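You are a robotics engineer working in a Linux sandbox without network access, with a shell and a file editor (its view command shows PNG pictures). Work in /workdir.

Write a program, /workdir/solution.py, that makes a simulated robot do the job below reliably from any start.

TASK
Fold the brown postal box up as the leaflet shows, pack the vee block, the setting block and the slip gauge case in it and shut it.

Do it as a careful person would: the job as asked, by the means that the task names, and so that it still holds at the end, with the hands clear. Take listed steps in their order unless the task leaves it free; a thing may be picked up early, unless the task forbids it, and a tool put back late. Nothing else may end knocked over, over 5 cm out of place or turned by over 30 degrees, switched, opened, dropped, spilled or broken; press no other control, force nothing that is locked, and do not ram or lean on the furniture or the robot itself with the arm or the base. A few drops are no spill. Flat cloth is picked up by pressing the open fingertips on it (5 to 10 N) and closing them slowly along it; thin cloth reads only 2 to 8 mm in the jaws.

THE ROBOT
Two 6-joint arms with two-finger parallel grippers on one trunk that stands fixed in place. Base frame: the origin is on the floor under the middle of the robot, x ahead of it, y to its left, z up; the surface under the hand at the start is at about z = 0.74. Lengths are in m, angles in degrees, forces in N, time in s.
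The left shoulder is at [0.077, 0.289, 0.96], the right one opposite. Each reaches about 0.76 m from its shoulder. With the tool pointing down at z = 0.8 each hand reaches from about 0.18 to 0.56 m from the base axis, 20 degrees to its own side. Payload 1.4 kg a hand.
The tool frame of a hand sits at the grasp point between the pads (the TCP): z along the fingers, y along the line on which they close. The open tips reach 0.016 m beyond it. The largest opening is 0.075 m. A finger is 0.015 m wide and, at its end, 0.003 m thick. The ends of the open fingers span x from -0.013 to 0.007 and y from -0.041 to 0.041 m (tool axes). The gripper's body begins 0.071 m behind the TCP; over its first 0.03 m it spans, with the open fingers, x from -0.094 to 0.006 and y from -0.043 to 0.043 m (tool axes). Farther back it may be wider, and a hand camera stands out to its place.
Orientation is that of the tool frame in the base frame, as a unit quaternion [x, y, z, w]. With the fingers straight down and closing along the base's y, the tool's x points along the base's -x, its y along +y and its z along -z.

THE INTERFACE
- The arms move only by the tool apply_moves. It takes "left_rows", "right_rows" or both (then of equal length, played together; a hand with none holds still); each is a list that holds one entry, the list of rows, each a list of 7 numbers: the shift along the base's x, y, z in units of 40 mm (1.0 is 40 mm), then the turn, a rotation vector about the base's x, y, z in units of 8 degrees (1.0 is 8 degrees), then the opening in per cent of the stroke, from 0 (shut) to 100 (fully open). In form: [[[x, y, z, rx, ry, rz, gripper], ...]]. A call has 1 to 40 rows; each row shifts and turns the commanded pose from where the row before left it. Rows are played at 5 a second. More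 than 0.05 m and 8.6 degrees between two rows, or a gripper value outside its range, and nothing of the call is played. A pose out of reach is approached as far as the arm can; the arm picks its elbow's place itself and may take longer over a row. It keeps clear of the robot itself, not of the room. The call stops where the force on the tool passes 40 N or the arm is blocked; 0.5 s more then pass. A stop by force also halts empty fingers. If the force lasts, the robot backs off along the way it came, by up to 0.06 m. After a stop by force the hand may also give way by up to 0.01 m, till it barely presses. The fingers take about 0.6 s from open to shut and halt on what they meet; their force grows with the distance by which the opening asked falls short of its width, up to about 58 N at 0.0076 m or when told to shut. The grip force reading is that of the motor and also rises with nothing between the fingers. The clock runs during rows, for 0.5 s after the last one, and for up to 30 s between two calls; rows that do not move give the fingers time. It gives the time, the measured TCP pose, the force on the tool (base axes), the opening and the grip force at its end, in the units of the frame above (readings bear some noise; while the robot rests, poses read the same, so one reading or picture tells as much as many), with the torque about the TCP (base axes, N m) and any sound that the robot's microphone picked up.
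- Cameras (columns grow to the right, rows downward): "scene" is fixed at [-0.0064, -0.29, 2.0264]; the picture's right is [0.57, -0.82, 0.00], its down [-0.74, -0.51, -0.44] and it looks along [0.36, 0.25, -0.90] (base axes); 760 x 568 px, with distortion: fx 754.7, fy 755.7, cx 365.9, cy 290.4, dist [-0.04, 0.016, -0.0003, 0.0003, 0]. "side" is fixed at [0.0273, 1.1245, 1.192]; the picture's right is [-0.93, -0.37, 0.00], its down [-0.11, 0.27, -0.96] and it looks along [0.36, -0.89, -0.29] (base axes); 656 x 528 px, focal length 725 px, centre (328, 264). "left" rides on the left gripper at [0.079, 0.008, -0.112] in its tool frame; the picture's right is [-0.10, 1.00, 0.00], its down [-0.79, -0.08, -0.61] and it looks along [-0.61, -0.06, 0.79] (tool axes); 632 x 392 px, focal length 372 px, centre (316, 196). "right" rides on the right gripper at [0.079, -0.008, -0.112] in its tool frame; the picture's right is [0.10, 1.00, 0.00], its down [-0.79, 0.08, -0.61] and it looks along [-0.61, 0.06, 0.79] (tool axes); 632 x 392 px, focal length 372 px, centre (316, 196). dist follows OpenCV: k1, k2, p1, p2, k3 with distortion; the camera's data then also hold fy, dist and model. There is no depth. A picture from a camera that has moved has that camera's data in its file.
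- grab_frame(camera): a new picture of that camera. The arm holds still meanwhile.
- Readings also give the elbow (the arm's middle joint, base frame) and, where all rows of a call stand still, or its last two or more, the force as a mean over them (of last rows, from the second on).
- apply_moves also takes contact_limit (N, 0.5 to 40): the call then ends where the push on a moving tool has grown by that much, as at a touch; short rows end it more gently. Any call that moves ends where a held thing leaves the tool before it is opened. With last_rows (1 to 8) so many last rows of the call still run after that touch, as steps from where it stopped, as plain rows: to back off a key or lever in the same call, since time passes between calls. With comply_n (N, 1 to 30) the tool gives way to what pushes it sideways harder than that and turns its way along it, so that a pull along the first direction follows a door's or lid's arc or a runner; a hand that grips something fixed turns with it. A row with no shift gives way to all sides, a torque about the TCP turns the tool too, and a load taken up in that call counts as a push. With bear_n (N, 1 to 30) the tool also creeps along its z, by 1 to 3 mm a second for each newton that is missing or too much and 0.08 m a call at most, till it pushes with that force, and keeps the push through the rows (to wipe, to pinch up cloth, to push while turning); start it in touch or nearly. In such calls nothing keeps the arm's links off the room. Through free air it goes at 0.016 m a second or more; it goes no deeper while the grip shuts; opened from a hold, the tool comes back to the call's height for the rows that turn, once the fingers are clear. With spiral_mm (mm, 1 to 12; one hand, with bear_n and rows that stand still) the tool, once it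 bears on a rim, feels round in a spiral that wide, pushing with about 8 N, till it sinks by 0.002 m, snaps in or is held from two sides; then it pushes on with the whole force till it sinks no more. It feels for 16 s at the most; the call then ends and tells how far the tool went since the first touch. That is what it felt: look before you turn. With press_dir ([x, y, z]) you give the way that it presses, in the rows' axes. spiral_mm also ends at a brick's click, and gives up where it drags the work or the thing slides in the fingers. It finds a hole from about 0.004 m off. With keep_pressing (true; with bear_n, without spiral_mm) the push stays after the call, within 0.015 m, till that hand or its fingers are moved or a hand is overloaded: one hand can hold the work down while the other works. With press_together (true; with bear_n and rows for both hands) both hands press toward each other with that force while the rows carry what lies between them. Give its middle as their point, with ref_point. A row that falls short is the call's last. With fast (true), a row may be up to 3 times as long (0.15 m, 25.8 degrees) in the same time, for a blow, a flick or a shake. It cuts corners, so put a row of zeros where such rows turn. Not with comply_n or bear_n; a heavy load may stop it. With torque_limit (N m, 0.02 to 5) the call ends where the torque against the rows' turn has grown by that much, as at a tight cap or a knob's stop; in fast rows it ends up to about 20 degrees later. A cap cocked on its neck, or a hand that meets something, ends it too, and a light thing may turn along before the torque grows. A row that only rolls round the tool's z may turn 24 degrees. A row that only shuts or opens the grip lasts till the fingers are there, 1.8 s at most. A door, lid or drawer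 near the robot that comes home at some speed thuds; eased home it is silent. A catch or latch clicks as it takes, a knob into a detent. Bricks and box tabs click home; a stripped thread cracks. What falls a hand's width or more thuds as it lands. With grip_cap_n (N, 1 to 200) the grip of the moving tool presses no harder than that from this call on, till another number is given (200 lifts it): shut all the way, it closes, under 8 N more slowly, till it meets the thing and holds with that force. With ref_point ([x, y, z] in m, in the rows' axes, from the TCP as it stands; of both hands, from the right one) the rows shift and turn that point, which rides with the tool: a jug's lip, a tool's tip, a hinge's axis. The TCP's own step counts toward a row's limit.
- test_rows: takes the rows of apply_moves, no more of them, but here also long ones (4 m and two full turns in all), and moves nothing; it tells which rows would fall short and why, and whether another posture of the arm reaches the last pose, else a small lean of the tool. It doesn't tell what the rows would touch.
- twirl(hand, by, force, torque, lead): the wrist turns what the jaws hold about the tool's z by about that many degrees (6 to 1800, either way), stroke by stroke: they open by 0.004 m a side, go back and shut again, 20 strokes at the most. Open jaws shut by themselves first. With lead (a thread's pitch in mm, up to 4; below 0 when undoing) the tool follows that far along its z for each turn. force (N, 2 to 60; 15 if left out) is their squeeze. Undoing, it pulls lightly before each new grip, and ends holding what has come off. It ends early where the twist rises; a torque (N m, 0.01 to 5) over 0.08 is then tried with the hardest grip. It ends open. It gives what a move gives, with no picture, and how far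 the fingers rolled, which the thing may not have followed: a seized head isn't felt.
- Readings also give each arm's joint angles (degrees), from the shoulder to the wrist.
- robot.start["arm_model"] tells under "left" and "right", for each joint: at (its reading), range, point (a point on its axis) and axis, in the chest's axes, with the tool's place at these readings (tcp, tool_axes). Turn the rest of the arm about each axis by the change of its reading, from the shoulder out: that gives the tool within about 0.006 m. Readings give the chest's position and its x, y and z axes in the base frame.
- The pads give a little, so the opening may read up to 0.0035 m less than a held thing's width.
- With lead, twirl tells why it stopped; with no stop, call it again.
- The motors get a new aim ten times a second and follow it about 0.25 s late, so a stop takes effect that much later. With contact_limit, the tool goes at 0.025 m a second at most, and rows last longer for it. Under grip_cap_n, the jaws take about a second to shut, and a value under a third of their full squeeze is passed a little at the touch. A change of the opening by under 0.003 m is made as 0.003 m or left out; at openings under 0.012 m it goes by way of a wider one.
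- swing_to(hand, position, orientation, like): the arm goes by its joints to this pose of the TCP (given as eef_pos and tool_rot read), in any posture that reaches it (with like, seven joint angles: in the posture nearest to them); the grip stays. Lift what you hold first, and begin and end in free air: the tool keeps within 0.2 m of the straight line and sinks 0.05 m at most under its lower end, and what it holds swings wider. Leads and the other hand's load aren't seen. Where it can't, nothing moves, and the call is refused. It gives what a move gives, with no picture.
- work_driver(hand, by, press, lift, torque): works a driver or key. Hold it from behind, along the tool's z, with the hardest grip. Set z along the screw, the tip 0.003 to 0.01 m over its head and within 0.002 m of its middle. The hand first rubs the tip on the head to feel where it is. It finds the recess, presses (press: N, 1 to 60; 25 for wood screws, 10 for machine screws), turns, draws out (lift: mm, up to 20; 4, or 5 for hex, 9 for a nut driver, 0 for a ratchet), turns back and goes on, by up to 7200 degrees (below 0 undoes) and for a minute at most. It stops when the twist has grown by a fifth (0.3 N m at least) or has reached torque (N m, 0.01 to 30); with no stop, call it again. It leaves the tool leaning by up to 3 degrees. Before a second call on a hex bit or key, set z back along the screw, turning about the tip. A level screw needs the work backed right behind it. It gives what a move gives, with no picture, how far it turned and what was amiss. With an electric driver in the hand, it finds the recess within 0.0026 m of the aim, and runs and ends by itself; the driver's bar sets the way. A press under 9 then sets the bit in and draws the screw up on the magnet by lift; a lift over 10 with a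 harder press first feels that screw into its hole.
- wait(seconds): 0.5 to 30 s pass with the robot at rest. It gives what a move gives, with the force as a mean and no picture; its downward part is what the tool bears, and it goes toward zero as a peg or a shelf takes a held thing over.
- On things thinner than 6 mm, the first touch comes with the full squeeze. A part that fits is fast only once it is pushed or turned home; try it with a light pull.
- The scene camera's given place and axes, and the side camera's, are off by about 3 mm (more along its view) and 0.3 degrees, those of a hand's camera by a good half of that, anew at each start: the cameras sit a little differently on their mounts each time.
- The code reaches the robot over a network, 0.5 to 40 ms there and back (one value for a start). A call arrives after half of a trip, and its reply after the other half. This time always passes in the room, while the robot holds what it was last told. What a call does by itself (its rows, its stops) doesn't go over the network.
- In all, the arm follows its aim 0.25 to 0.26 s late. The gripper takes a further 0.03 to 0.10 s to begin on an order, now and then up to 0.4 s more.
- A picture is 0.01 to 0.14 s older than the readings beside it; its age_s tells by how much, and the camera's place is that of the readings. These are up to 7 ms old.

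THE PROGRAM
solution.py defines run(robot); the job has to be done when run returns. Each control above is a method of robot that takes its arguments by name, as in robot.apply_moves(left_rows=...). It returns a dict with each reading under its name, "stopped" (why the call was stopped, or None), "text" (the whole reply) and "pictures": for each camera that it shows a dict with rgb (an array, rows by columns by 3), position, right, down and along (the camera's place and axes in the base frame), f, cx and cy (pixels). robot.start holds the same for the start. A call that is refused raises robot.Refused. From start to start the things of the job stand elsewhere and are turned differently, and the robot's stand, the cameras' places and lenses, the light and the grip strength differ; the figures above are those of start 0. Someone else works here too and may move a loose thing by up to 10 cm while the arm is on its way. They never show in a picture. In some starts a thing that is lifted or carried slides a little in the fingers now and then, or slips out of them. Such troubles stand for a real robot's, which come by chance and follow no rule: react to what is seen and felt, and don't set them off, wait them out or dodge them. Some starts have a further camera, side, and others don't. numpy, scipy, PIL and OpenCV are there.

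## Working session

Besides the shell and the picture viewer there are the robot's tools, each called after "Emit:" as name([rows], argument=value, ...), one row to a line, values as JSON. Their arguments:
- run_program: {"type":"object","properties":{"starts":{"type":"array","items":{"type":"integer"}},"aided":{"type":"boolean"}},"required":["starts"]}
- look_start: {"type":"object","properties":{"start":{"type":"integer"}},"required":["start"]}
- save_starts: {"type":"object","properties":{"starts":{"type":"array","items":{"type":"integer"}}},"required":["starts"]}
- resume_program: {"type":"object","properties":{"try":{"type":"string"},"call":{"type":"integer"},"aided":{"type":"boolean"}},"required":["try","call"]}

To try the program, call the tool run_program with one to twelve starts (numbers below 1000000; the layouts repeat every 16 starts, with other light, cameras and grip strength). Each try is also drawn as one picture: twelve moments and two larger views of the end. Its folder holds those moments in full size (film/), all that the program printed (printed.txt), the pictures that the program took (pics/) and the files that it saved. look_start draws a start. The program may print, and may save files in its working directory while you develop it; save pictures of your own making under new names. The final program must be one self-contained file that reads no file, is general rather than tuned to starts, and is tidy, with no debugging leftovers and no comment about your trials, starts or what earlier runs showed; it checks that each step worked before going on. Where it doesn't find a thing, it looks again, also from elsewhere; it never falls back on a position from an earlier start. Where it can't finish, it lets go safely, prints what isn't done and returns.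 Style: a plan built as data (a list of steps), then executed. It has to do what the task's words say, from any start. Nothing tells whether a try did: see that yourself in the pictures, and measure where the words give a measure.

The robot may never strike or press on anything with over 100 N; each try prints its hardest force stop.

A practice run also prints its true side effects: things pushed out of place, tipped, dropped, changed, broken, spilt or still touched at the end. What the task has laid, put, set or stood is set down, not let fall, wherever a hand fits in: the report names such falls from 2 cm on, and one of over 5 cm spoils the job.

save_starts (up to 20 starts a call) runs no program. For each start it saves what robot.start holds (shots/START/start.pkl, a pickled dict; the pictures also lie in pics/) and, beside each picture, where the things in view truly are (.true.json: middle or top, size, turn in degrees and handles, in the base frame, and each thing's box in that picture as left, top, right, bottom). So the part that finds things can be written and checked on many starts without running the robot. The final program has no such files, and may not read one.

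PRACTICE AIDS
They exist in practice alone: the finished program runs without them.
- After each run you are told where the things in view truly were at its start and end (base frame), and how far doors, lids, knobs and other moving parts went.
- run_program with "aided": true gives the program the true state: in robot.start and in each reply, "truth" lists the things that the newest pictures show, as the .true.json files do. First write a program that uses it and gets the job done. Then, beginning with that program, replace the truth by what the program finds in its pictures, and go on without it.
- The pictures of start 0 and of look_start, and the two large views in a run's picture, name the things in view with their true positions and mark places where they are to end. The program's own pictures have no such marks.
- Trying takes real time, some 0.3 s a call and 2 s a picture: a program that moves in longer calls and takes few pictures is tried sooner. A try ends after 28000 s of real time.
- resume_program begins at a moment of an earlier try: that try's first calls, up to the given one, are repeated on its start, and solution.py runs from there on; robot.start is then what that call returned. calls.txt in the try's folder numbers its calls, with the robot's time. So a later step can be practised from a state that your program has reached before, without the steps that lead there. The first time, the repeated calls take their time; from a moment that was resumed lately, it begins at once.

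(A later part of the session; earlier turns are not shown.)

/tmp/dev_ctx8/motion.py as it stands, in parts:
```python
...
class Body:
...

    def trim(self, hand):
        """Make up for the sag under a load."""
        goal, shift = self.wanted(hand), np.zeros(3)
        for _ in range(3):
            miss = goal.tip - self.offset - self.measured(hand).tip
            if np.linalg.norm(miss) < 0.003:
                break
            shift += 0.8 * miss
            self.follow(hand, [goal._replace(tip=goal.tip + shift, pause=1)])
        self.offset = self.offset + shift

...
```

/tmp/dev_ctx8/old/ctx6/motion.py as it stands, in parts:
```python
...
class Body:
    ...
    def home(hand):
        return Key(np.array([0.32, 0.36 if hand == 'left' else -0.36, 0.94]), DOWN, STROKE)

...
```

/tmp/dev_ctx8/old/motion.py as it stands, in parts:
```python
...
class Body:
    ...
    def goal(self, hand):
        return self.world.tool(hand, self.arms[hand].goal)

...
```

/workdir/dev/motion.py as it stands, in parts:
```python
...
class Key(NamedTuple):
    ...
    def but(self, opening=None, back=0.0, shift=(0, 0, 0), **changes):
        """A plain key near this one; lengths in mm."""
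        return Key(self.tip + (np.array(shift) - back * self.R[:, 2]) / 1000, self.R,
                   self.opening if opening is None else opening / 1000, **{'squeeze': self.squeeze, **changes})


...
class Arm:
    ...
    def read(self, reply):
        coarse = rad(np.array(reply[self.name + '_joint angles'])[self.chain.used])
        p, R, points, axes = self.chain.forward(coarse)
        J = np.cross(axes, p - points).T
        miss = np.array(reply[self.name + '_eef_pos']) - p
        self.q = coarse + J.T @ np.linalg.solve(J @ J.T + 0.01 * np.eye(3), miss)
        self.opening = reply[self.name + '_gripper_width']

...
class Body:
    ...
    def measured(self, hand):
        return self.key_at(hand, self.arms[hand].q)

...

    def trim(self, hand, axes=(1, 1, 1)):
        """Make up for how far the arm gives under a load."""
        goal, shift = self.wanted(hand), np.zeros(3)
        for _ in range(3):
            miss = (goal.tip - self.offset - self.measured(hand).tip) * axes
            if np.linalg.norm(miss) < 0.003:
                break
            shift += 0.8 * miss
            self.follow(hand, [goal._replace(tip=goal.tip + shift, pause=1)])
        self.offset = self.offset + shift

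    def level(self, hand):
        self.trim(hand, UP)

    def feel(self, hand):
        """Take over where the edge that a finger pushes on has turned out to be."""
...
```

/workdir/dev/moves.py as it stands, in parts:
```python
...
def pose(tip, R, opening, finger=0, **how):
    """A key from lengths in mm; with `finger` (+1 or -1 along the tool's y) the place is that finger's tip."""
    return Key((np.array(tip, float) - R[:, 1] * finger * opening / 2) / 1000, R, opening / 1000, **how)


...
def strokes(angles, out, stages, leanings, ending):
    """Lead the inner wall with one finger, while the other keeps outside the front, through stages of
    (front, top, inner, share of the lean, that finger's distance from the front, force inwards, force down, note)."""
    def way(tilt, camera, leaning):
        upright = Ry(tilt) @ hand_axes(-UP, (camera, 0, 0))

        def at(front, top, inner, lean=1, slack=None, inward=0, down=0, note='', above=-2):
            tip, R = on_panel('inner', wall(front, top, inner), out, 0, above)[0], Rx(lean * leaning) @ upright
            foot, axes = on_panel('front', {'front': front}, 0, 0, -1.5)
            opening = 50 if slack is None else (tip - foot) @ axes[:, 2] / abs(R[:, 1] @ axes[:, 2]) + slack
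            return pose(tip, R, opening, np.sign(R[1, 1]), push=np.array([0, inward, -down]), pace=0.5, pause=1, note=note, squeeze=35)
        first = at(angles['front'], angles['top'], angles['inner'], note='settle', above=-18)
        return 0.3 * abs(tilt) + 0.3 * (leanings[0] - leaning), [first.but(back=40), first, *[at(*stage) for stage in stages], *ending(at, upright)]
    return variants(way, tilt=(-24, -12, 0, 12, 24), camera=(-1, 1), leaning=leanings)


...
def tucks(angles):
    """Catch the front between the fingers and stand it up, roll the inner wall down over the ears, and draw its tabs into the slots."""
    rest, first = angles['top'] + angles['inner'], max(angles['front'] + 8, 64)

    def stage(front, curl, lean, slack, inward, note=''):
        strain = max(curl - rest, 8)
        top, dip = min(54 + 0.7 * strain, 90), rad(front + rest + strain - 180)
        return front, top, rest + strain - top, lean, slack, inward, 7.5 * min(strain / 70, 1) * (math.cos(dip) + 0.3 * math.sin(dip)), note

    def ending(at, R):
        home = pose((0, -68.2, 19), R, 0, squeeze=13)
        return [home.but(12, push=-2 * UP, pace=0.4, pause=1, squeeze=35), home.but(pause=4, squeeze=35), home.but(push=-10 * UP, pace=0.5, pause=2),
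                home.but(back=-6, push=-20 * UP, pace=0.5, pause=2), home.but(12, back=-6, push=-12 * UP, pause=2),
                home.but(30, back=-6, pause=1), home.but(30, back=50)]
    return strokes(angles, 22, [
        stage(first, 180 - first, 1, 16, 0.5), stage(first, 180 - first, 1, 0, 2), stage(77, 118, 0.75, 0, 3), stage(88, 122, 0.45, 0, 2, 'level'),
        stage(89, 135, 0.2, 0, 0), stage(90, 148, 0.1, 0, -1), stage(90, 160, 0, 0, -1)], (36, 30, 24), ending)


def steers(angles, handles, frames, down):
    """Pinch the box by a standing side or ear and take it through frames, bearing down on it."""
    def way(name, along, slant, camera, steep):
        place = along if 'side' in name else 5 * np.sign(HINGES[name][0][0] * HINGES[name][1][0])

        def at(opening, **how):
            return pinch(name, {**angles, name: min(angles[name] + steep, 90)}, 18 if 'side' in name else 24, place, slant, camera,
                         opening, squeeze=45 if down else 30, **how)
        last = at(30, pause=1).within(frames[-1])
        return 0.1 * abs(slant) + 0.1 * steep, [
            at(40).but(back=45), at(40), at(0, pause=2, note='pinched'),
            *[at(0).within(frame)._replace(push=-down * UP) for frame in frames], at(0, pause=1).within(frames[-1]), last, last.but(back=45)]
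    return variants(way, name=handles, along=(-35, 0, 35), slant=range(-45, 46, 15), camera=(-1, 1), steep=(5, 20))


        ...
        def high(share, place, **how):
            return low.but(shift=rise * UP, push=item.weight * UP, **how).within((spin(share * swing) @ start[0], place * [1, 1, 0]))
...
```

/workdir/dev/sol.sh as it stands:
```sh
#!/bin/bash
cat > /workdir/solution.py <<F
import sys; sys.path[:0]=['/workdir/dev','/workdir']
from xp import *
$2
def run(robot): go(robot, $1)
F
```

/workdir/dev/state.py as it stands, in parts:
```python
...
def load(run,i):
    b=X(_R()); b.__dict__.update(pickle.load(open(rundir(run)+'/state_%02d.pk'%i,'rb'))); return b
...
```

```bash
cd /workdir && python3 - <<'E'
p='dev/moves.py'; s=open(p).read()
a=s.index("        home = pose((0, -68.2, 19)"); b=s.index("        stage(first, 180 - first, 1, 16")
s=s[:a]+'''        home = pose((0, -68.2, 12), R, 0, squeeze=45)
        return [home.but(12, pace=0.4, pause=1), home.but(push=2 * UP, pause=4),
                *[home.but(push=-down * UP, pause=3, squeeze=squeeze) for squeeze, down in ((14, 6), (8, 9), (4, 9), (2, 9))],
                home.but(12, push=-5 * UP, pause=2), home.but(30, pause=1), home.but(30, back=58)]
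    return strokes(angles, 27, [
'''+s[b:]
s=s.replace("7.5 * min(strain","6.2 * min(strain").replace("note=note, squeeze=35)","note=note, squeeze=45)")
open(p,'w').write(s)
E
```

```text
(no output)
```

Emit:
resume_program(try="090_start1", call=304, aided=true)

```text
start 1: the program ran to its end; ended at 786 s after 54 calls; force stops 0; side effects: none; picture: runs/094_start1/film.png
truly, at the start (base frame, m): brown postal box middle [0.343, 0.082, 0.741], turned 138.0 degrees; vee block middle [0.474, 0.008, 0.752], turned 50.0 degrees; brown postal box inside top [0.342, 0.08, 0.743], turned 138.0 degrees; setting block middle [0.447, -0.17, 0.75], turned 129.0 degrees; slip gauge case middle [0.571, -0.044, 0.751], turned 41.0 degrees; brown postal box left lid wing middle [0.291, -0.112, 0.741], turned to 0.0 degrees (shut 90.0, open 0.0); brown postal box right side middle [0.268, 0.149, 0.741], turned to 0.0 degrees (shut 90.0, open 0.0); brown postal box left back ear middle [0.358, -0.052, 0.741], turned to 0.0 degrees (shut 90.0, open 0.0); brown postal box right front ear middle [0.329, 0.217, 0.741], turned to 0.0 degrees (shut 90.0, open 0.0); brown postal box front wall middle [0.403, 0.149, 0.741], turned to -0.0 degrees (shut 90.0, open 0.0); brown postal box right back ear middle [0.208, 0.082, 0.741], turned to 0.0 degrees (shut 90.0, open 0.0); brown postal box lid middle [0.225, -0.05, 0.741], turned to -0.0 degrees (shut 90.0, open 0.0); brown postal box back wall middle [0.282, 0.014, 0.741], turned to -0.0 degrees (shut 90.0, open 0.0); brown postal box wall top middle [0.418, 0.166, 0.741], turned to 0.0 degrees (shut 90.0, open 0.0); brown postal box lid flap middle [0.171, -0.11, 0.741], turned to -0.0 degrees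 (shut 90.0, open 0.0); brown postal box inner wall middle [0.433, 0.182, 0.741], turned to 0.0 degrees (shut 90.0, open 0.0)
truly, at the end (base frame, m): brown postal box middle [0.398, 0.073, 0.741], turned 15.0 degrees; vee block middle [0.536, -0.199, 0.752], turned 102.0 degrees; brown postal box inside top [0.398, 0.075, 0.743], turned 15.0 degrees; setting block middle [0.447, -0.17, 0.75], turned 129.0 degrees; slip gauge case middle [0.571, -0.044, 0.751], turned 41.0 degrees; brown postal box lid flap middle [0.331, 0.322, 0.742], turned to 0.0 degrees (shut 90.0, open 0.0); brown postal box lid middle [0.352, 0.243, 0.742], turned to -0.0 degrees (shut 90.0, open 0.0); brown postal box left lid wing middle [0.264, 0.222, 0.742], turned to 0.1 degrees (shut 90.0, open 0.0); brown postal box right lid wing middle [0.44, 0.269, 0.742], turned to 0.0 degrees (shut 90.0, open 0.0); box leaflet middle [0.606, 0.417, 0.873], turned -43.0 degrees; brown postal box back wall middle [0.374, 0.161, 0.742], turned to 0.0 degrees (shut 90.0, open 0.0); brown postal box left back ear middle [0.322, 0.126, 0.76], turned to 82.7 degrees (shut 90.0, open 0.0); brown postal box right back ear middle [0.438, 0.157, 0.761], turned to 82.6 degrees (shut 90.0, open 0.0); brown postal box left front ear middle [0.36, -0.009, 0.76], turned to 86.7 degrees (shut 90.0, open 0.0); brown postal box wall top middle [0.423, -0.018, 0.774], turned to 55.4 degrees (shut 90.0, open 0.0); brown postal box inner wall middle [0.418, -0.001, 0.785], turned to 50.5 degrees (shut 90.0, open 0.0)
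truly, parts that move: brown postal box left lid wing turns from 90 (shut) to 0 (open) degrees: 0 at the start, 0 to 0.1 on the way, 0.1 at the end; brown postal box right side turns from 90 (shut) to 0 (open) degrees: 0 at the start, 0 to 90 on the way, 88.4 at the end; brown postal box left back ear turns from 90 (shut) to 0 (open) degrees: 0 at the start, 0 to 82.7 on the way, 82.7 at the end; brown postal box right front ear turns from 90 (shut) to 0 (open) degrees: 0 at the start, 0 to 97 on the way, 85.4 at the end; brown postal box front wall turns from 90 (shut) to 0 (open) degrees: -0 at the start, -0 to 89.6 on the way, 51.1 at the end; brown postal box right back ear turns from 90 (shut) to 0 (open) degrees: 0 at the start, 0 to 82.6 on the way, 82.6 at the end; brown postal box lid turns from 90 (shut) to 0 (open) degrees: -0 at the start, -0 to 0.1 on the way, -0 at the end; brown postal box back wall turns from 90 (shut) to 0 (open) degrees: -0 at the start, -0 to 0.3 on the way, 0 at the end
left: ['roll the inner wall over']
```

```bash
cd /workdir && cat runs/094_start1/log.txt | tail -22
```

```text
   (0,-114,54) r d(-1,-1,-2) F(0,0,0) g50 box(2,3,-0)  46.6 53.6 26.3 (-736,669)
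   (0,-76,27) r d(-5,-3,-3) F(0,1,-3) g50 box(2,3,-0) fe-=93 fe+=97 63.4 81.3 34.3 (-445,402)
   (0,-70,32) r d(-3,4,-1) F(0,0,-3) g34 box(2,3,-0) fe-=88 fe+=87 67.9 77.6 34.5 (-418,407)
   (0,-62,28) r d(-4,4,-2) F(0,2,-2) g34 box(2,3,-0)  79.9 80.9 34.5 (-346,311)
   (0,-58,24) r d(-4,4,-4) F(0,1,-2) g34 box(2,3,-0) fe+=89 88.5 85.8 35.8 (-324,210)
   (0,-58,27) r d(-3,4,-5) F(0,1,-2) g34 box(2,3,-0)  87.5 85.9 35.8 (-328,216)
   (0,-59,24) r d(-3,1,-5) F(1,-1,-3) g28 box(2,3,-0)  87.1 93.0 42.3 (-382,136)
   (0,-61,20) r d(-3,0,-3) F(0,-1,-4) g24 box(2,3,-0)  87.8 96.7 47.5 (-425,87)
   (0,-63,18) r d(-3,0,-2) F(1,-1,-3) g19 box(2,3,-0) s+=90 88.3 97.9 58.0 (-492,42)
   (0,-68,15) r d(-2,5,3) F(1,-1,-1) g16 box(2,3,-0)  89.3 84.0 77.6 (-527,40)
   (0,-68,15) r d(-3,4,3) F(1,-2,1) g15 box(2,3,-0)  89.6 79.5 84.7 (-544,39)
   (0,-68,15) r d(-3,5,0) F(1,-1,-6) g15 box(2,3,-0)  89.1 80.1 84.4 (-546,39)
   (0,-68,15) r d(-3,4,-0) F(1,-1,-9) g15 box(2,3,-0)  88.4 81.2 83.4 (-547,40)
   (0,-68,15) r d(-3,4,-1) F(1,-1,-9) g16 box(2,3,-0)  88.1 81.9 82.8 (-548,40)
   (0,-68,15) r d(-3,4,-2) F(0,-1,-8) g16 box(2,3,-0)  88.1 81.9 82.8 (-548,40)
   (0,-68,15) r d(-3,4,0) F(1,-1,-5) g14 box(2,3,-0)  88.7 74.9 94.4 (-579,38)
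   (0,-68,15) r d(0,7,7) F(1,-1,-2) g30 box(2,3,-0)  84.0 72.7 65.9 (-409,160)
   (0,-68,73) r d(-1,1,-2) F(0,-1,1) g30 box(2,3,-0) s+=88 fe+=85 51.1 55.4 50.5 (-581,527)
   (0,30,7) l d(0,-1,1) F(0,0,-0) g0 box(0,0,-0)  51.1 55.4 50.5 (-581,527)
   (0,30,53) l d(0,-1,1) F(0,1,0) g0 box(0,0,-0)  51.1 55.4 50.5 (-581,527)
    => i120 box(0,1,0) fr=51 in=50 peak 22 | err tp+21 in-28
LEFT ['roll the inner wall over'] t=785 real=107
```

```bash
cd /workdir && python3 - <<'E'
p='dev/moves.py'; s=open(p).read()
a=s.index("    def stage(front, curl"); b=s.index("def steers(")
s=s[:a]+'''    def stage(front, curl, lean, slack, inward, extra=0):
        strain = max(curl - rest, 8)
        top, dip = min(54 + 0.7 * strain, 90), rad(front + rest + strain - 180)
        spring = 6.2 * min(strain / 70, 1) * (math.cos(dip) + 0.3 * math.sin(dip))
        return front, top, rest + strain - top, lean, slack, inward, spring + extra

    def ending(at, R):
        home = pose((0, -68.2, 9), R, 0, squeeze=45)
        return [home.but(12, pace=0.4, pause=1), home.but(push=2 * UP, pause=4), home.but(pause=2,squeeze=3),home.but(pause=4),
                *[home.but(push=-down * UP, pause=3, squeeze=squeeze) for squeeze, down in ((8, 4), (4, 3), (1, 2))],
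                home.but(11.5, pause=2), home.but(11.5,back=14,push=4*UP, pause=2),home.but(back=14,pause=4,squeeze=20),home.but(back=14,push=-12*UP,pause=2,squeeze=13),
                home.but(back=10,push=-20*UP,pause=2,squeeze=13),home.but(12, back=6,push=-12 * UP, pause=2),home.but(30, pause=1), home.but(30, back=58)]
    return strokes(angles, 27, [
        stage(first, 180 - first, 1, 16, 0.5), stage(first, 180 - first, 1, 0, 2), stage(77, 118, 0.75, 0, 3), stage(88, 122, 0.45, 0, 2),
        stage(89, 135, 0.2, 1, 0), stage(90, 146, 0.1, 3, -1, 1.5), stage(90, 154, 0, 4, -1, 3)], (36, 30, 24), ending)


'''+s[b:]
s=s.replace("force down, note)","force down)")
open(p,'w').write(s)
p='dev/motion.py'; s=open(p).read()
s=s.replace('''    def trim(self, hand, axes=(1, 1, 1)):
        """Make up for how far the arm gives under a load."""''','''    def trim(self, hand):
        """Make up for the sag under a load."""''')
s=s.replace("miss = (goal.tip - self.offset - self.measured(hand).tip) * axes","miss = goal.tip - self.offset - self.measured(hand).tip")
s=s.replace('''    def level(self, hand):
        self.trim(hand, UP)

''','')
open(p,'w').write(s)
E
```

```text
(no output)
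```

Emit:
resume_program(try="090_start1", call=304, aided=true)

```text
start 1: the program ran to its end; ended at 799 s after 62 calls; force stops 0; side effects: none; picture: runs/095_start1/film.png
truly, at the start (base frame, m): brown postal box middle [0.343, 0.082, 0.741], turned 138.0 degrees; vee block middle [0.474, 0.008, 0.752], turned 50.0 degrees; brown postal box inside top [0.342, 0.08, 0.743], turned 138.0 degrees; setting block middle [0.447, -0.17, 0.75], turned 129.0 degrees; slip gauge case middle [0.571, -0.044, 0.751], turned 41.0 degrees; brown postal box left lid wing middle [0.291, -0.112, 0.741], turned to 0.0 degrees (shut 90.0, open 0.0); brown postal box right side middle [0.268, 0.149, 0.741], turned to 0.0 degrees (shut 90.0, open 0.0); brown postal box left back ear middle [0.358, -0.052, 0.741], turned to 0.0 degrees (shut 90.0, open 0.0); brown postal box right front ear middle [0.329, 0.217, 0.741], turned to 0.0 degrees (shut 90.0, open 0.0); brown postal box front wall middle [0.403, 0.149, 0.741], turned to -0.0 degrees (shut 90.0, open 0.0); brown postal box right back ear middle [0.208, 0.082, 0.741], turned to 0.0 degrees (shut 90.0, open 0.0); brown postal box lid middle [0.225, -0.05, 0.741], turned to -0.0 degrees (shut 90.0, open 0.0); brown postal box back wall middle [0.282, 0.014, 0.741], turned to -0.0 degrees (shut 90.0, open 0.0); brown postal box wall top middle [0.418, 0.166, 0.741], turned to 0.0 degrees (shut 90.0, open 0.0); brown postal box lid flap middle [0.171, -0.11, 0.741], turned to -0.0 degrees (shut 90.0, open 0.0); brown postal box inner wall middle [0.433, 0.182, 0.741], turned to 0.0 degrees (shut 90.0, open 0.0)
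truly, at the end (base frame, m): brown postal box middle [0.398, 0.074, 0.742], turned 15.0 degrees; vee block middle [0.536, -0.199, 0.752], turned 102.0 degrees; brown postal box inside top [0.398, 0.076, 0.743], turned 15.0 degrees; setting block middle [0.447, -0.17, 0.75], turned 129.0 degrees; slip gauge case middle [0.571, -0.044, 0.751], turned 41.0 degrees; brown postal box lid flap middle [0.332, 0.323, 0.742], turned to -0.0 degrees (shut 90.0, open 0.0); brown postal box lid middle [0.353, 0.244, 0.742], turned to -0.1 degrees (shut 90.0, open 0.0); brown postal box left lid wing middle [0.264, 0.223, 0.742], turned to 0.1 degrees (shut 90.0, open 0.0); brown postal box right lid wing middle [0.441, 0.27, 0.742], turned to 0.0 degrees (shut 90.0, open 0.0); box leaflet middle [0.606, 0.417, 0.873], turned -43.0 degrees; brown postal box back wall middle [0.375, 0.162, 0.742], turned to 0.1 degrees (shut 90.0, open 0.0); brown postal box left back ear middle [0.322, 0.127, 0.76], turned to 82.7 degrees (shut 90.0, open 0.0); brown postal box right back ear middle [0.438, 0.158, 0.76], turned to 82.6 degrees (shut 90.0, open 0.0); brown postal box wall top middle [0.416, 0.008, 0.78], turned to 79.4 degrees (shut 90.0, open 0.0); brown postal box front wall middle [0.417, 0.004, 0.761], turned to 89.3 degrees (shut 90.0, open 0.0); brown postal box inner wall middle [0.415, 0.011, 0.762], turned to 99.3 degrees (shut 90.0, open 0.0)
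truly, parts that move: brown postal box left lid wing turns from 90 (shut) to 0 (open) degrees: 0 at the start, 0 to 0.1 on the way, 0.1 at the end; brown postal box right side turns from 90 (shut) to 0 (open) degrees: 0 at the start, 0 to 90 on the way, 89.5 at the end; brown postal box left back ear turns from 90 (shut) to 0 (open) degrees: 0 at the start, 0 to 82.7 on the way, 82.7 at the end; brown postal box right front ear turns from 90 (shut) to 0 (open) degrees: 0 at the start, 0 to 99.6 on the way, 89.5 at the end; brown postal box front wall turns from 90 (shut) to 0 (open) degrees: -0 at the start, -0 to 90.1 on the way, 89.3 at the end; brown postal box right back ear turns from 90 (shut) to 0 (open) degrees: 0 at the start, 0 to 82.6 on the way, 82.6 at the end; brown postal box lid turns from 90 (shut) to 0 (open) degrees: -0 at the start, -0.1 to 0.1 on the way, -0.1 at the end; brown postal box back wall turns from 90 (shut) to 0 (open) degrees: -0 at the start, -0 to 0.2 on the way, 0.1 at the end
left: []
```

```bash
cd /workdir && cat runs/095_start1/log.txt | tail -26
```

```text
   (0,-62,28) r d(-5,6,-2) F(1,1,-2) g34 box(2,5,0)  79.6 81.4 34.4 (-348,310)
   (0,-58,24) r d(-5,5,-4) F(0,1,-2) g34 box(2,5,0) fe+=89 86.4 87.4 36.3 (-338,210)
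   (0,-59,21) r d(-4,3,-5) F(0,-1,-3) g30 box(2,5,0)  87.2 93.6 43.3 (-389,127)
   (0,-62,18) r d(-3,2,-10) F(0,-2,-3) g30 box(2,5,0) s+=90 88.0 97.2 50.9 (-446,70)
   (0,-64,16) r d(-3,5,-16) F(0,-2,-2) g26 box(2,5,0)  88.1 97.3 54.0 (-464,58)
  TEXT stopped in row 8 (right hand): the held thing left the tool; the commanded pose is now the measured one
   (2,34,3) l d(-4,5,-2) F(0,0,-16) g0 box(2,5,0)  89.3 70.5 104.6 (-619,36)
   (0,-68,9) r d(-2,4,-7) F(0,0,0) g12 box(2,5,0)  89.3 70.5 104.6 (-619,36)
   (0,-68,9) r d(-2,1,-5) F(0,-1,4) g8 box(2,5,0)  90.0 69.2 110.9 (-653,35)
   (0,-68,9) r d(-2,1,-7) F(0,-1,2) g8 box(2,5,0)  90.0 69.3 110.9 (-654,35)
   (0,-68,9) r d(-2,1,-7) F(0,-1,2) g8 box(2,5,0)  90.0 69.3 110.9 (-654,35)
   (0,-68,9) r d(-2,1,-8) F(0,-1,-1) g8 box(2,5,0)  90.0 69.3 110.9 (-654,35)
   (0,-68,9) r d(-2,1,-6) F(0,-1,-1) g8 box(2,5,0)  90.0 69.3 110.8 (-653,35)
   (0,-68,9) r d(-3,1,-6) F(0,-1,-0) g8 box(2,4,0)  90.0 69.3 110.8 (-653,35)
   (0,-68,9) r d(-2,2,-4) F(0,-1,1) g12 box(2,4,0)  89.5 70.3 105.8 (-626,35)
   (0,-68,23) r d(2,3,11) F(1,0,0) g12 box(2,5,0)  89.3 70.5 104.3 (-617,36)
   (0,-68,23) r d(2,2,9) F(0,0,-3) g8 box(2,5,0) fe-=90 90.0 68.1 111.6 (-651,36)
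   (0,-68,23) r d(1,2,6) F(0,0,-14) g8 box(2,5,0)  90.1 68.2 111.8 (-653,36)
   (0,-68,19) r d(0,2,8) F(1,1,-22) g9 box(2,5,0)  89.7 76.2 104.1 (-652,27)
   (0,-68,15) r d(0,2,-13) F(0,0,-8) g12 box(2,5,0)  89.3 79.4 99.3 (-640,24)
   (0,-68,9) r d(-2,-2,-1) F(0,0,-0) g30 box(2,5,0)  89.3 79.4 99.3 (-640,24)
   (0,-68,67) r d(1,-1,0) F(0,0,-0) g30 box(2,5,0)  89.3 79.4 99.3 (-640,24)
   (0,30,7) l d(1,-1,-1) F(0,0,1) g0 box(0,1,0)  89.3 79.4 99.3 (-640,24)
   (0,30,53) l d(0,0,-1) F(0,0,0) g0 box(0,1,0)  89.3 79.4 99.3 (-640,24)
    => i120 box(1,1,0) fe-=90 fe+=90 fr=89 tp=79 in=99 peak 26 | err tp-6
LEFT [] t=799 real=130
```

```bash
cd /workdir && python3 - <<'E'
p='dev/moves.py'; s=open(p).read()
a=s.index("        home = pose((0, -68.2, 9)"); b=s.index("    return strokes(angles, 27")
s=s[:a]+'''        low, high = (pose((0, -68.2, height), R, 0, squeeze=45) for height in (9, 22))
        keys = [low.but(12, pace=0.4, pause=1), low.but(push=2 * UP, pause=4)]
        for squeeze in (13, 19):
            keys += [low.but(13, pause=2), high.but(13, pause=1), high.but(pause=4, squeeze=20),
                     high.but(push=-(squeeze + 9) * UP, pace=0.7, pause=2, squeeze=squeeze), low.but(12, push=-10 * UP, pause=1, squeeze=squeeze)]
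        return [*keys, low.but(30, pause=1), low.but(30, back=58)]
'''+s[b:]
s=s.replace("stage(90, 146, 0.1, 3, -1, 1.5), stage(90, 154, 0, 4, -1, 3)","stage(90, 146, 0.1, 2, -1, 1), stage(90, 154, 0, 3.5, -1, 2)")
open(p,'w').write(s)
E
dev/sol.sh "resume=('090_start1',16), last=17, detail=('inner wall',), tries=1" "FINE+=['front','top','inner']
PLAN.insert(16,PLAN[16]._replace(what='x',ways=lambda a:[(c,k[:11]+k[-2:]) for c,k in tucks(a)],needs=lambda a:a['top']+a['inner']>100,leaves=wall(52,55,64)))"; cat dev/finding.py | sed -n 1,110p
```

```text
from shape import *

CELL = 0.004
GROUND = np.stack(np.meshgrid(np.arange(0, 1.1, CELL), np.arange(-0.7, 0.8, CELL), [TABLE_Z]), -1)[:, :, 0]
PATCH = np.stack(np.meshgrid(*[np.arange(-78, 79) * CELL] * 2), -1)


def from_above(views, layer):
    """What the views show of a layer on the table's plane, as a map; zero where nothing is seen."""
    total, weight = 0, 0.01
    for view in views:
        pixels = view.project(GROUND).astype(np.float32)
        seen = cv2.remap(view.clear, pixels, None, cv2.INTER_LINEAR) * ((GROUND - view.t) @ view.R[:, 2] > 0.05)
        seen *= (np.linalg.norm(GROUND - view.t, axis=-1) < 0.7) if view.name in HANDS else 8
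        total = total + seen * cv2.remap(layer(view).astype(np.float32), pixels, None, cv2.INTER_LINEAR)
        weight = weight + seen
    return total / weight


def matches(ground, pattern):
    """For each turn, how well and at which (x, y, yaw) a pattern over PATCH best fits a map; the best first."""
    found = []
    for yaw in range(-180, 180, 4):
        turn = cv2.getRotationMatrix2D((len(PATCH) // 2,) * 2, -yaw, 1)
        fit = cv2.filter2D(ground, -1, cv2.warpAffine(pattern.astype(np.float32), turn, pattern.shape),
                           borderType=cv2.BORDER_CONSTANT)
        found.append((fit.max() / np.abs(pattern).sum(), *GROUND.reshape(-1, 3)[fit.argmax(), :2], rad(yaw)))
    return np.array(sorted(found, reverse=True))


def find_table(views):
    """The outline of the table's top."""
    green = cv2.morphologyEx(np.uint8(from_above(views, lambda view: view.table) > 0.5), cv2.MORPH_OPEN, np.ones((7, 7)))
    if green.sum() < 5000:
        raise Trouble('the table is not in sight')
    hull = cv2.convexHull(GROUND[green > 0][:, :2].astype(np.float32))
    return cv2.approxPolyDP(hull, CELL, True)[:, 0].astype(float)


def find_blank(views, table):
    depth = np.max([inside(hull, PATCH) for hull in HULLS], axis=0)
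    pattern = np.select([depth > 0.02, depth > -0.001, depth > -0.02], [0.5, 1, -1])
    ground = from_above(views, lambda view: view.card - view.table) * (inside(table, GROUND[..., :2]) > 0)
    fit, *pose = matches(ground, pattern)[0]
    return pose if fit > 0.4 else None


def leaflet_block(x, y, yaw):
    return Rz(deg(yaw)) @ Rx(LEAFLET_LEAN), np.array([x, y, TABLE_Z]), LEAFLET


def find_leaflet(views, table):
    """The leaflet is told by its lower edge: white behind it, the table before and beside it."""
    def paper(view):
        lighter = view.light - np.average(view.light, weights=view.table + 1e-9)
        return ramp(lighter, -0.3, 0.4) * ramp(view.warm, 0.09, 0.13) * ramp(view.warm, 0.3, 0.25) - view.table

    along, behind = np.abs(PATCH[..., 0]) - LEAFLET[1, 0], PATCH[..., 1]
    pattern = np.select([np.abs(behind) > 0.022, (along < 0) & (behind > 0), along < 0.03], [0, 1, -1])
    likely = matches(from_above(views, paper) * (inside(table, GROUND[..., :2]) > 0), pattern)[:30]
    layers = [paper(view) * view.clear for view in views]

    def cover(pose):
        return sum(view.total(layer, [block_corners(*leaflet_block(*pose))]) for view, layer in zip(views, layers))
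    return leaflet_block(*max(likely, key=lambda row: row[0] * cover(row[1:]))[1:]) if likely[0, 0] > 0.3 else None


def item_marks(view, item, distance):
    """The pixels of an item's colour, with labels and holes filled in and thin fringes left out."""
    def disc(width):
        return cv2.getStructuringElement(cv2.MORPH_ELLIPSE, (max(5, int(width * view.f[0] / distance) | 1),) * 2)
    marks = view.colours[item.colour].astype(np.float32)
    if item.colour == 'wood':
        marks = cv2.dilate(cv2.morphologyEx(marks, cv2.MORPH_CLOSE, disc(0.024)), disc(0)) * (1 - view.table)
    return cv2.morphologyEx(marks, cv2.MORPH_OPEN, disc(0.007))


def fit_item(view, item, place, height):
    """How well, and at which (x, y, yaw, height) near a place, an item fits the view. Its upright faces mirror
    their surroundings, so they need only be dark."""
    marks, faces = item_marks(view, item, math.dist(view.t, [*place, TABLE_Z])) * view.clear, item.faces()
    solids = np.concatenate([faces, faces * [1, 1, 0]], 1)

    def total(layer, pose, parts):
        return view.total(layer, put(frame_at(*pose, height), parts))

    def mean(layer, weight, pose, parts):
        return total(layer * weight, pose, parts) / (total(weight, pose, parts) + 1)
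    ground = view.card if height else view.table
    darker = np.log(mean(np.exp(3 * view.light), ground * view.clear, [*place, 0], solids * [3, 3, 1]) + 1) / 3 - view.light
    above, beside = 2 * marks - view.clear, 2 * np.maximum(marks, 0.55 * view.clear * ramp(darker, 0.3, 0.6)) - view.clear
    _, pose = max((climb(lambda pose: total(above, pose, faces) + total(beside, pose, solids), [*place, yaw], [0.006, 0.006, 0.2])
                   for yaw in rad([0, 45, 90, 135])), key=lambda top: top[0])
    hulls = item.corners()[None], item.corners()[None] * [1.6, 1.6, 1]
    inner, outer = (np.array([cv2.contourArea(view.outline(put(frame_at(*pose, height), hull[0]))) / 256,
                              total(view.clear, pose, hull), total(marks, pose, hull)]) for hull in hulls)
    seen, (_, around, spill) = inner[1] / (inner[0] + 1), (outer - inner) / (outer[0] - inner[0] + 1)
    shade = item.shade * (-0.1 - mean(darker, marks, pose, faces))
    doubt = 0.8 * spill / (around + 0.05) + 0.3 * max(-shade, 0) + max(0.8 - seen, 0) + 0.4 * max(0.7 - around, 0)
    return mean(marks, view.clear, pose, faces) - doubt, np.r_[pose, height]


def find_items(view, allowed, level, known):
    """Where a view shows items, at allowed places and on what lies there; each is likelier where it was known to be."""
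    found = {}
    while True:
        fits = []
        for name in set(ITEMS) - set(found):
            item = ITEMS[name]
            marks = item_marks(view, item, 1.4 * (view.t[2] - TABLE_Z))
```

Emit:
resume_program(try="090_start1", call=304, aided=true)

```text
start 1: the program ran to its end; ended at 821 s after 62 calls; force stops 1, the hardest at 40 N; side effects: none; picture: runs/096_start1/film.png
truly, at the start (base frame, m): brown postal box middle [0.343, 0.082, 0.741], turned 138.0 degrees; vee block middle [0.474, 0.008, 0.752], turned 50.0 degrees; brown postal box inside top [0.342, 0.08, 0.743], turned 138.0 degrees; setting block middle [0.447, -0.17, 0.75], turned 129.0 degrees; slip gauge case middle [0.571, -0.044, 0.751], turned 41.0 degrees; brown postal box left lid wing middle [0.291, -0.112, 0.741], turned to 0.0 degrees (shut 90.0, open 0.0); brown postal box right side middle [0.268, 0.149, 0.741], turned to 0.0 degrees (shut 90.0, open 0.0); brown postal box left back ear middle [0.358, -0.052, 0.741], turned to 0.0 degrees (shut 90.0, open 0.0); brown postal box right front ear middle [0.329, 0.217, 0.741], turned to 0.0 degrees (shut 90.0, open 0.0); brown postal box front wall middle [0.403, 0.149, 0.741], turned to -0.0 degrees (shut 90.0, open 0.0); brown postal box right back ear middle [0.208, 0.082, 0.741], turned to 0.0 degrees (shut 90.0, open 0.0); brown postal box lid middle [0.225, -0.05, 0.741], turned to -0.0 degrees (shut 90.0, open 0.0); brown postal box back wall middle [0.282, 0.014, 0.741], turned to -0.0 degrees (shut 90.0, open 0.0); brown postal box wall top middle [0.418, 0.166, 0.741], turned to 0.0 degrees (shut 90.0, open 0.0); brown postal box lid flap middle [0.171, -0.11, 0.741], turned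 to -0.0 degrees (shut 90.0, open 0.0); brown postal box inner wall middle [0.433, 0.182, 0.741], turned to 0.0 degrees (shut 90.0, open 0.0)
truly, at the end (base frame, m): brown postal box middle [0.398, 0.069, 0.742], turned 16.0 degrees; vee block middle [0.536, -0.199, 0.752], turned 102.0 degrees; brown postal box inside top [0.398, 0.071, 0.743], turned 16.0 degrees; setting block middle [0.447, -0.17, 0.75], turned 129.0 degrees; slip gauge case middle [0.571, -0.044, 0.751], turned 41.0 degrees; brown postal box lid flap middle [0.329, 0.317, 0.742], turned to 0.0 degrees (shut 90.0, open 0.0); brown postal box lid middle [0.351, 0.239, 0.742], turned to 0.1 degrees (shut 90.0, open 0.0); brown postal box right lid wing middle [0.438, 0.266, 0.742], turned to 0.0 degrees (shut 90.0, open 0.0); brown postal box left lid wing middle [0.263, 0.217, 0.742], turned to 0.1 degrees (shut 90.0, open 0.0); box leaflet middle [0.606, 0.417, 0.873], turned -43.0 degrees; brown postal box back wall middle [0.374, 0.156, 0.741], turned to -0.0 degrees (shut 90.0, open 0.0); brown postal box right back ear middle [0.438, 0.154, 0.761], turned to 82.5 degrees (shut 90.0, open 0.0); brown postal box left back ear middle [0.321, 0.121, 0.76], turned to 82.6 degrees (shut 90.0, open 0.0); brown postal box left front ear middle [0.361, -0.014, 0.761], turned to 86.5 degrees (shut 90.0, open 0.0); brown postal box wall top middle [0.423, -0.022, 0.775], turned to 54.9 degrees (shut 90.0, open 0.0); brown postal box inner wall middle [0.418, -0.003, 0.781], turned to 63.5 degrees (shut 90.0, open 0.0)
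truly, parts that move: brown postal box left lid wing turns from 90 (shut) to 0 (open) degrees: 0 at the start, 0 to 0.1 on the way, 0.1 at the end; brown postal box right side turns from 90 (shut) to 0 (open) degrees: 0 at the start, 0 to 89.8 on the way, 87.8 at the end; brown postal box left back ear turns from 90 (shut) to 0 (open) degrees: 0 at the start, 0 to 82.7 on the way, 82.6 at the end; brown postal box right front ear turns from 90 (shut) to 0 (open) degrees: 0 at the start, 0 to 89.5 on the way, 85 at the end; brown postal box front wall turns from 90 (shut) to 0 (open) degrees: -0 at the start, -0 to 90 on the way, 51.7 at the end; brown postal box right back ear turns from 90 (shut) to 0 (open) degrees: 0 at the start, 0 to 82.6 on the way, 82.5 at the end; brown postal box lid turns from 90 (shut) to 0 (open) degrees: -0 at the start, -0.1 to 0.1 on the way, 0.1 at the end; brown postal box back wall turns from 90 (shut) to 0 (open) degrees: -0 at the start, -0 to 0.5 on the way, -0 at the end
left: ['roll the inner wall over']
```

```bash
cd /workdir && cat runs/096_start1/log.txt | tail -34
```

```text
    => i116 box(-1,4,0) peak 10
  Fold.do.ways right room 13 merit 108 (joints 13) #12 (397,74,15)
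    sight v119 corr (3,3,-1)
    => i120 box(1,1,0) fr=51 in=57 peak 22 | err in-7
17 roll the inner wall over  t=766.4 call=332 real=76
  Fold.do.ways right room 13 merit 108 (joints 13) #12 (398,75,15)
   (0,30,7) l d(-7,1,-3) F(1,1,1) g0 box(-1,0,-0) s-=90 s+=88 fe-=87 fe+=85 be-=83 be+=83 51.2 54.9 57.1 (-566,489)
   (0,30,3) l d(-5,3,-2) F(0,1,-16) g0 box(-1,0,-0)  51.1 54.9 57.1 (-567,489)
    sight v123 corr (3,2,-1)
   (0,-117,81) r d(1,3,-5) F(0,-1,2) g50 box(1,3,-1)  51.1 54.9 57.1 (-567,489)
   (0,-94,49) r d(-3,0,-2) F(0,0,0) g50 box(1,3,-1)  51.1 54.9 57.1 (-567,489)
   (0,-77,28) r d(-3,-1,-2) F(0,0,-0) g50 box(1,3,-1)  55.2 60.6 60.6 (-519,413)
   (0,-71,33) r d(-2,4,1) F(0,1,-1) g33 box(1,3,-1) fe+=87 66.7 55.5 57.9 (-444,422)
   (0,-63,31) r d(-3,2,1) F(1,3,-1) g33 box(1,3,-1) fe-=88 75.8 56.5 58.0 (-384,366)
   (0,-58,27) r d(-3,1,1) F(0,2,-1) g33 box(1,3,-1)  82.3 60.7 60.4 (-358,281)
   (0,-60,23) r d(-3,0,-1) F(0,0,-2) g30 box(1,3,-1) fe+=89 82.6 64.8 71.6 (-408,187)
   (0,-62,19) r d(-2,-1,-6) F(0,-1,-2) g26 box(1,3,-1)  86.1 70.6 80.6 (-471,98)
   (0,-64,17) r d(-3,0,-11) F(0,-1,-1) g26 box(1,3,-1)  87.2 74.5 83.6 (-509,67)
  TEXT stopped in row 6 (right hand): the held thing left the tool; the commanded pose is now the measured one
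   (2,32,3) l d(-5,4,-2) F(0,0,-16) g0 box(1,2,-1)  89.6 70.0 107.4 (-635,35)
   (0,-68,9) r d(-3,1,-3) F(0,0,0) g11 box(1,2,-1)  89.6 70.0 107.4 (-635,35)
   (0,-68,9) r d(-2,-1,-1) F(0,0,2) g8 box(1,2,-1)  90.0 70.2 110.0 (-653,34)
   (0,-68,9) r d(1,0,-2) F(0,0,1) g13 box(1,3,-1)  89.2 70.2 103.8 (-612,37)
   (0,-68,22) r d(0,0,-6) F(0,0,2) g13 box(1,3,-1)  89.1 70.4 102.8 (-607,38)
   (0,-68,22) r d(1,-1,-6) F(0,0,2) g9 box(1,3,-1)  90.0 70.1 110.0 (-653,34)
   (0,-68,22) r d(0,-1,-13) F(0,0,-18) g9 box(1,3,-1)  90.0 70.5 109.6 (-653,33)
  TEXT stopped in row 4 (right hand): the force on the tool passed its limit at 40 N (the readings are from after the stop); the commanded pose is now the measured one
roll the inner wall over: stopped in row 4 (right hand): the force on the tool passed its limit at 40 N (the readings are from after the stop); the commanded pose is now the measured one
   (0,-68,2) r d(0,2,0) F(0,-1,-0) g27 box(1,3,-1)  87.8 68.7 92.8 (-532,62)
   (0,-68,57) r d(-3,-4,-3) F(0,1,1) g26 box(1,-3,0) fe-=86 fe+=85 51.7 54.9 63.6 (-552,445)
   (-1,33,6) l d(0,0,0) F(0,0,-0) g14 box(1,-3,0)  51.7 54.9 63.5 (-552,445)
   (0,44,59) l d(-1,2,-1) F(0,0,0) g14 box(1,-3,0)  51.7 54.9 63.5 (-552,445)
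    => i124 box(1,-4,0) in=64 peak 24
LEFT ['roll the inner wall over'] t=820 real=152
```

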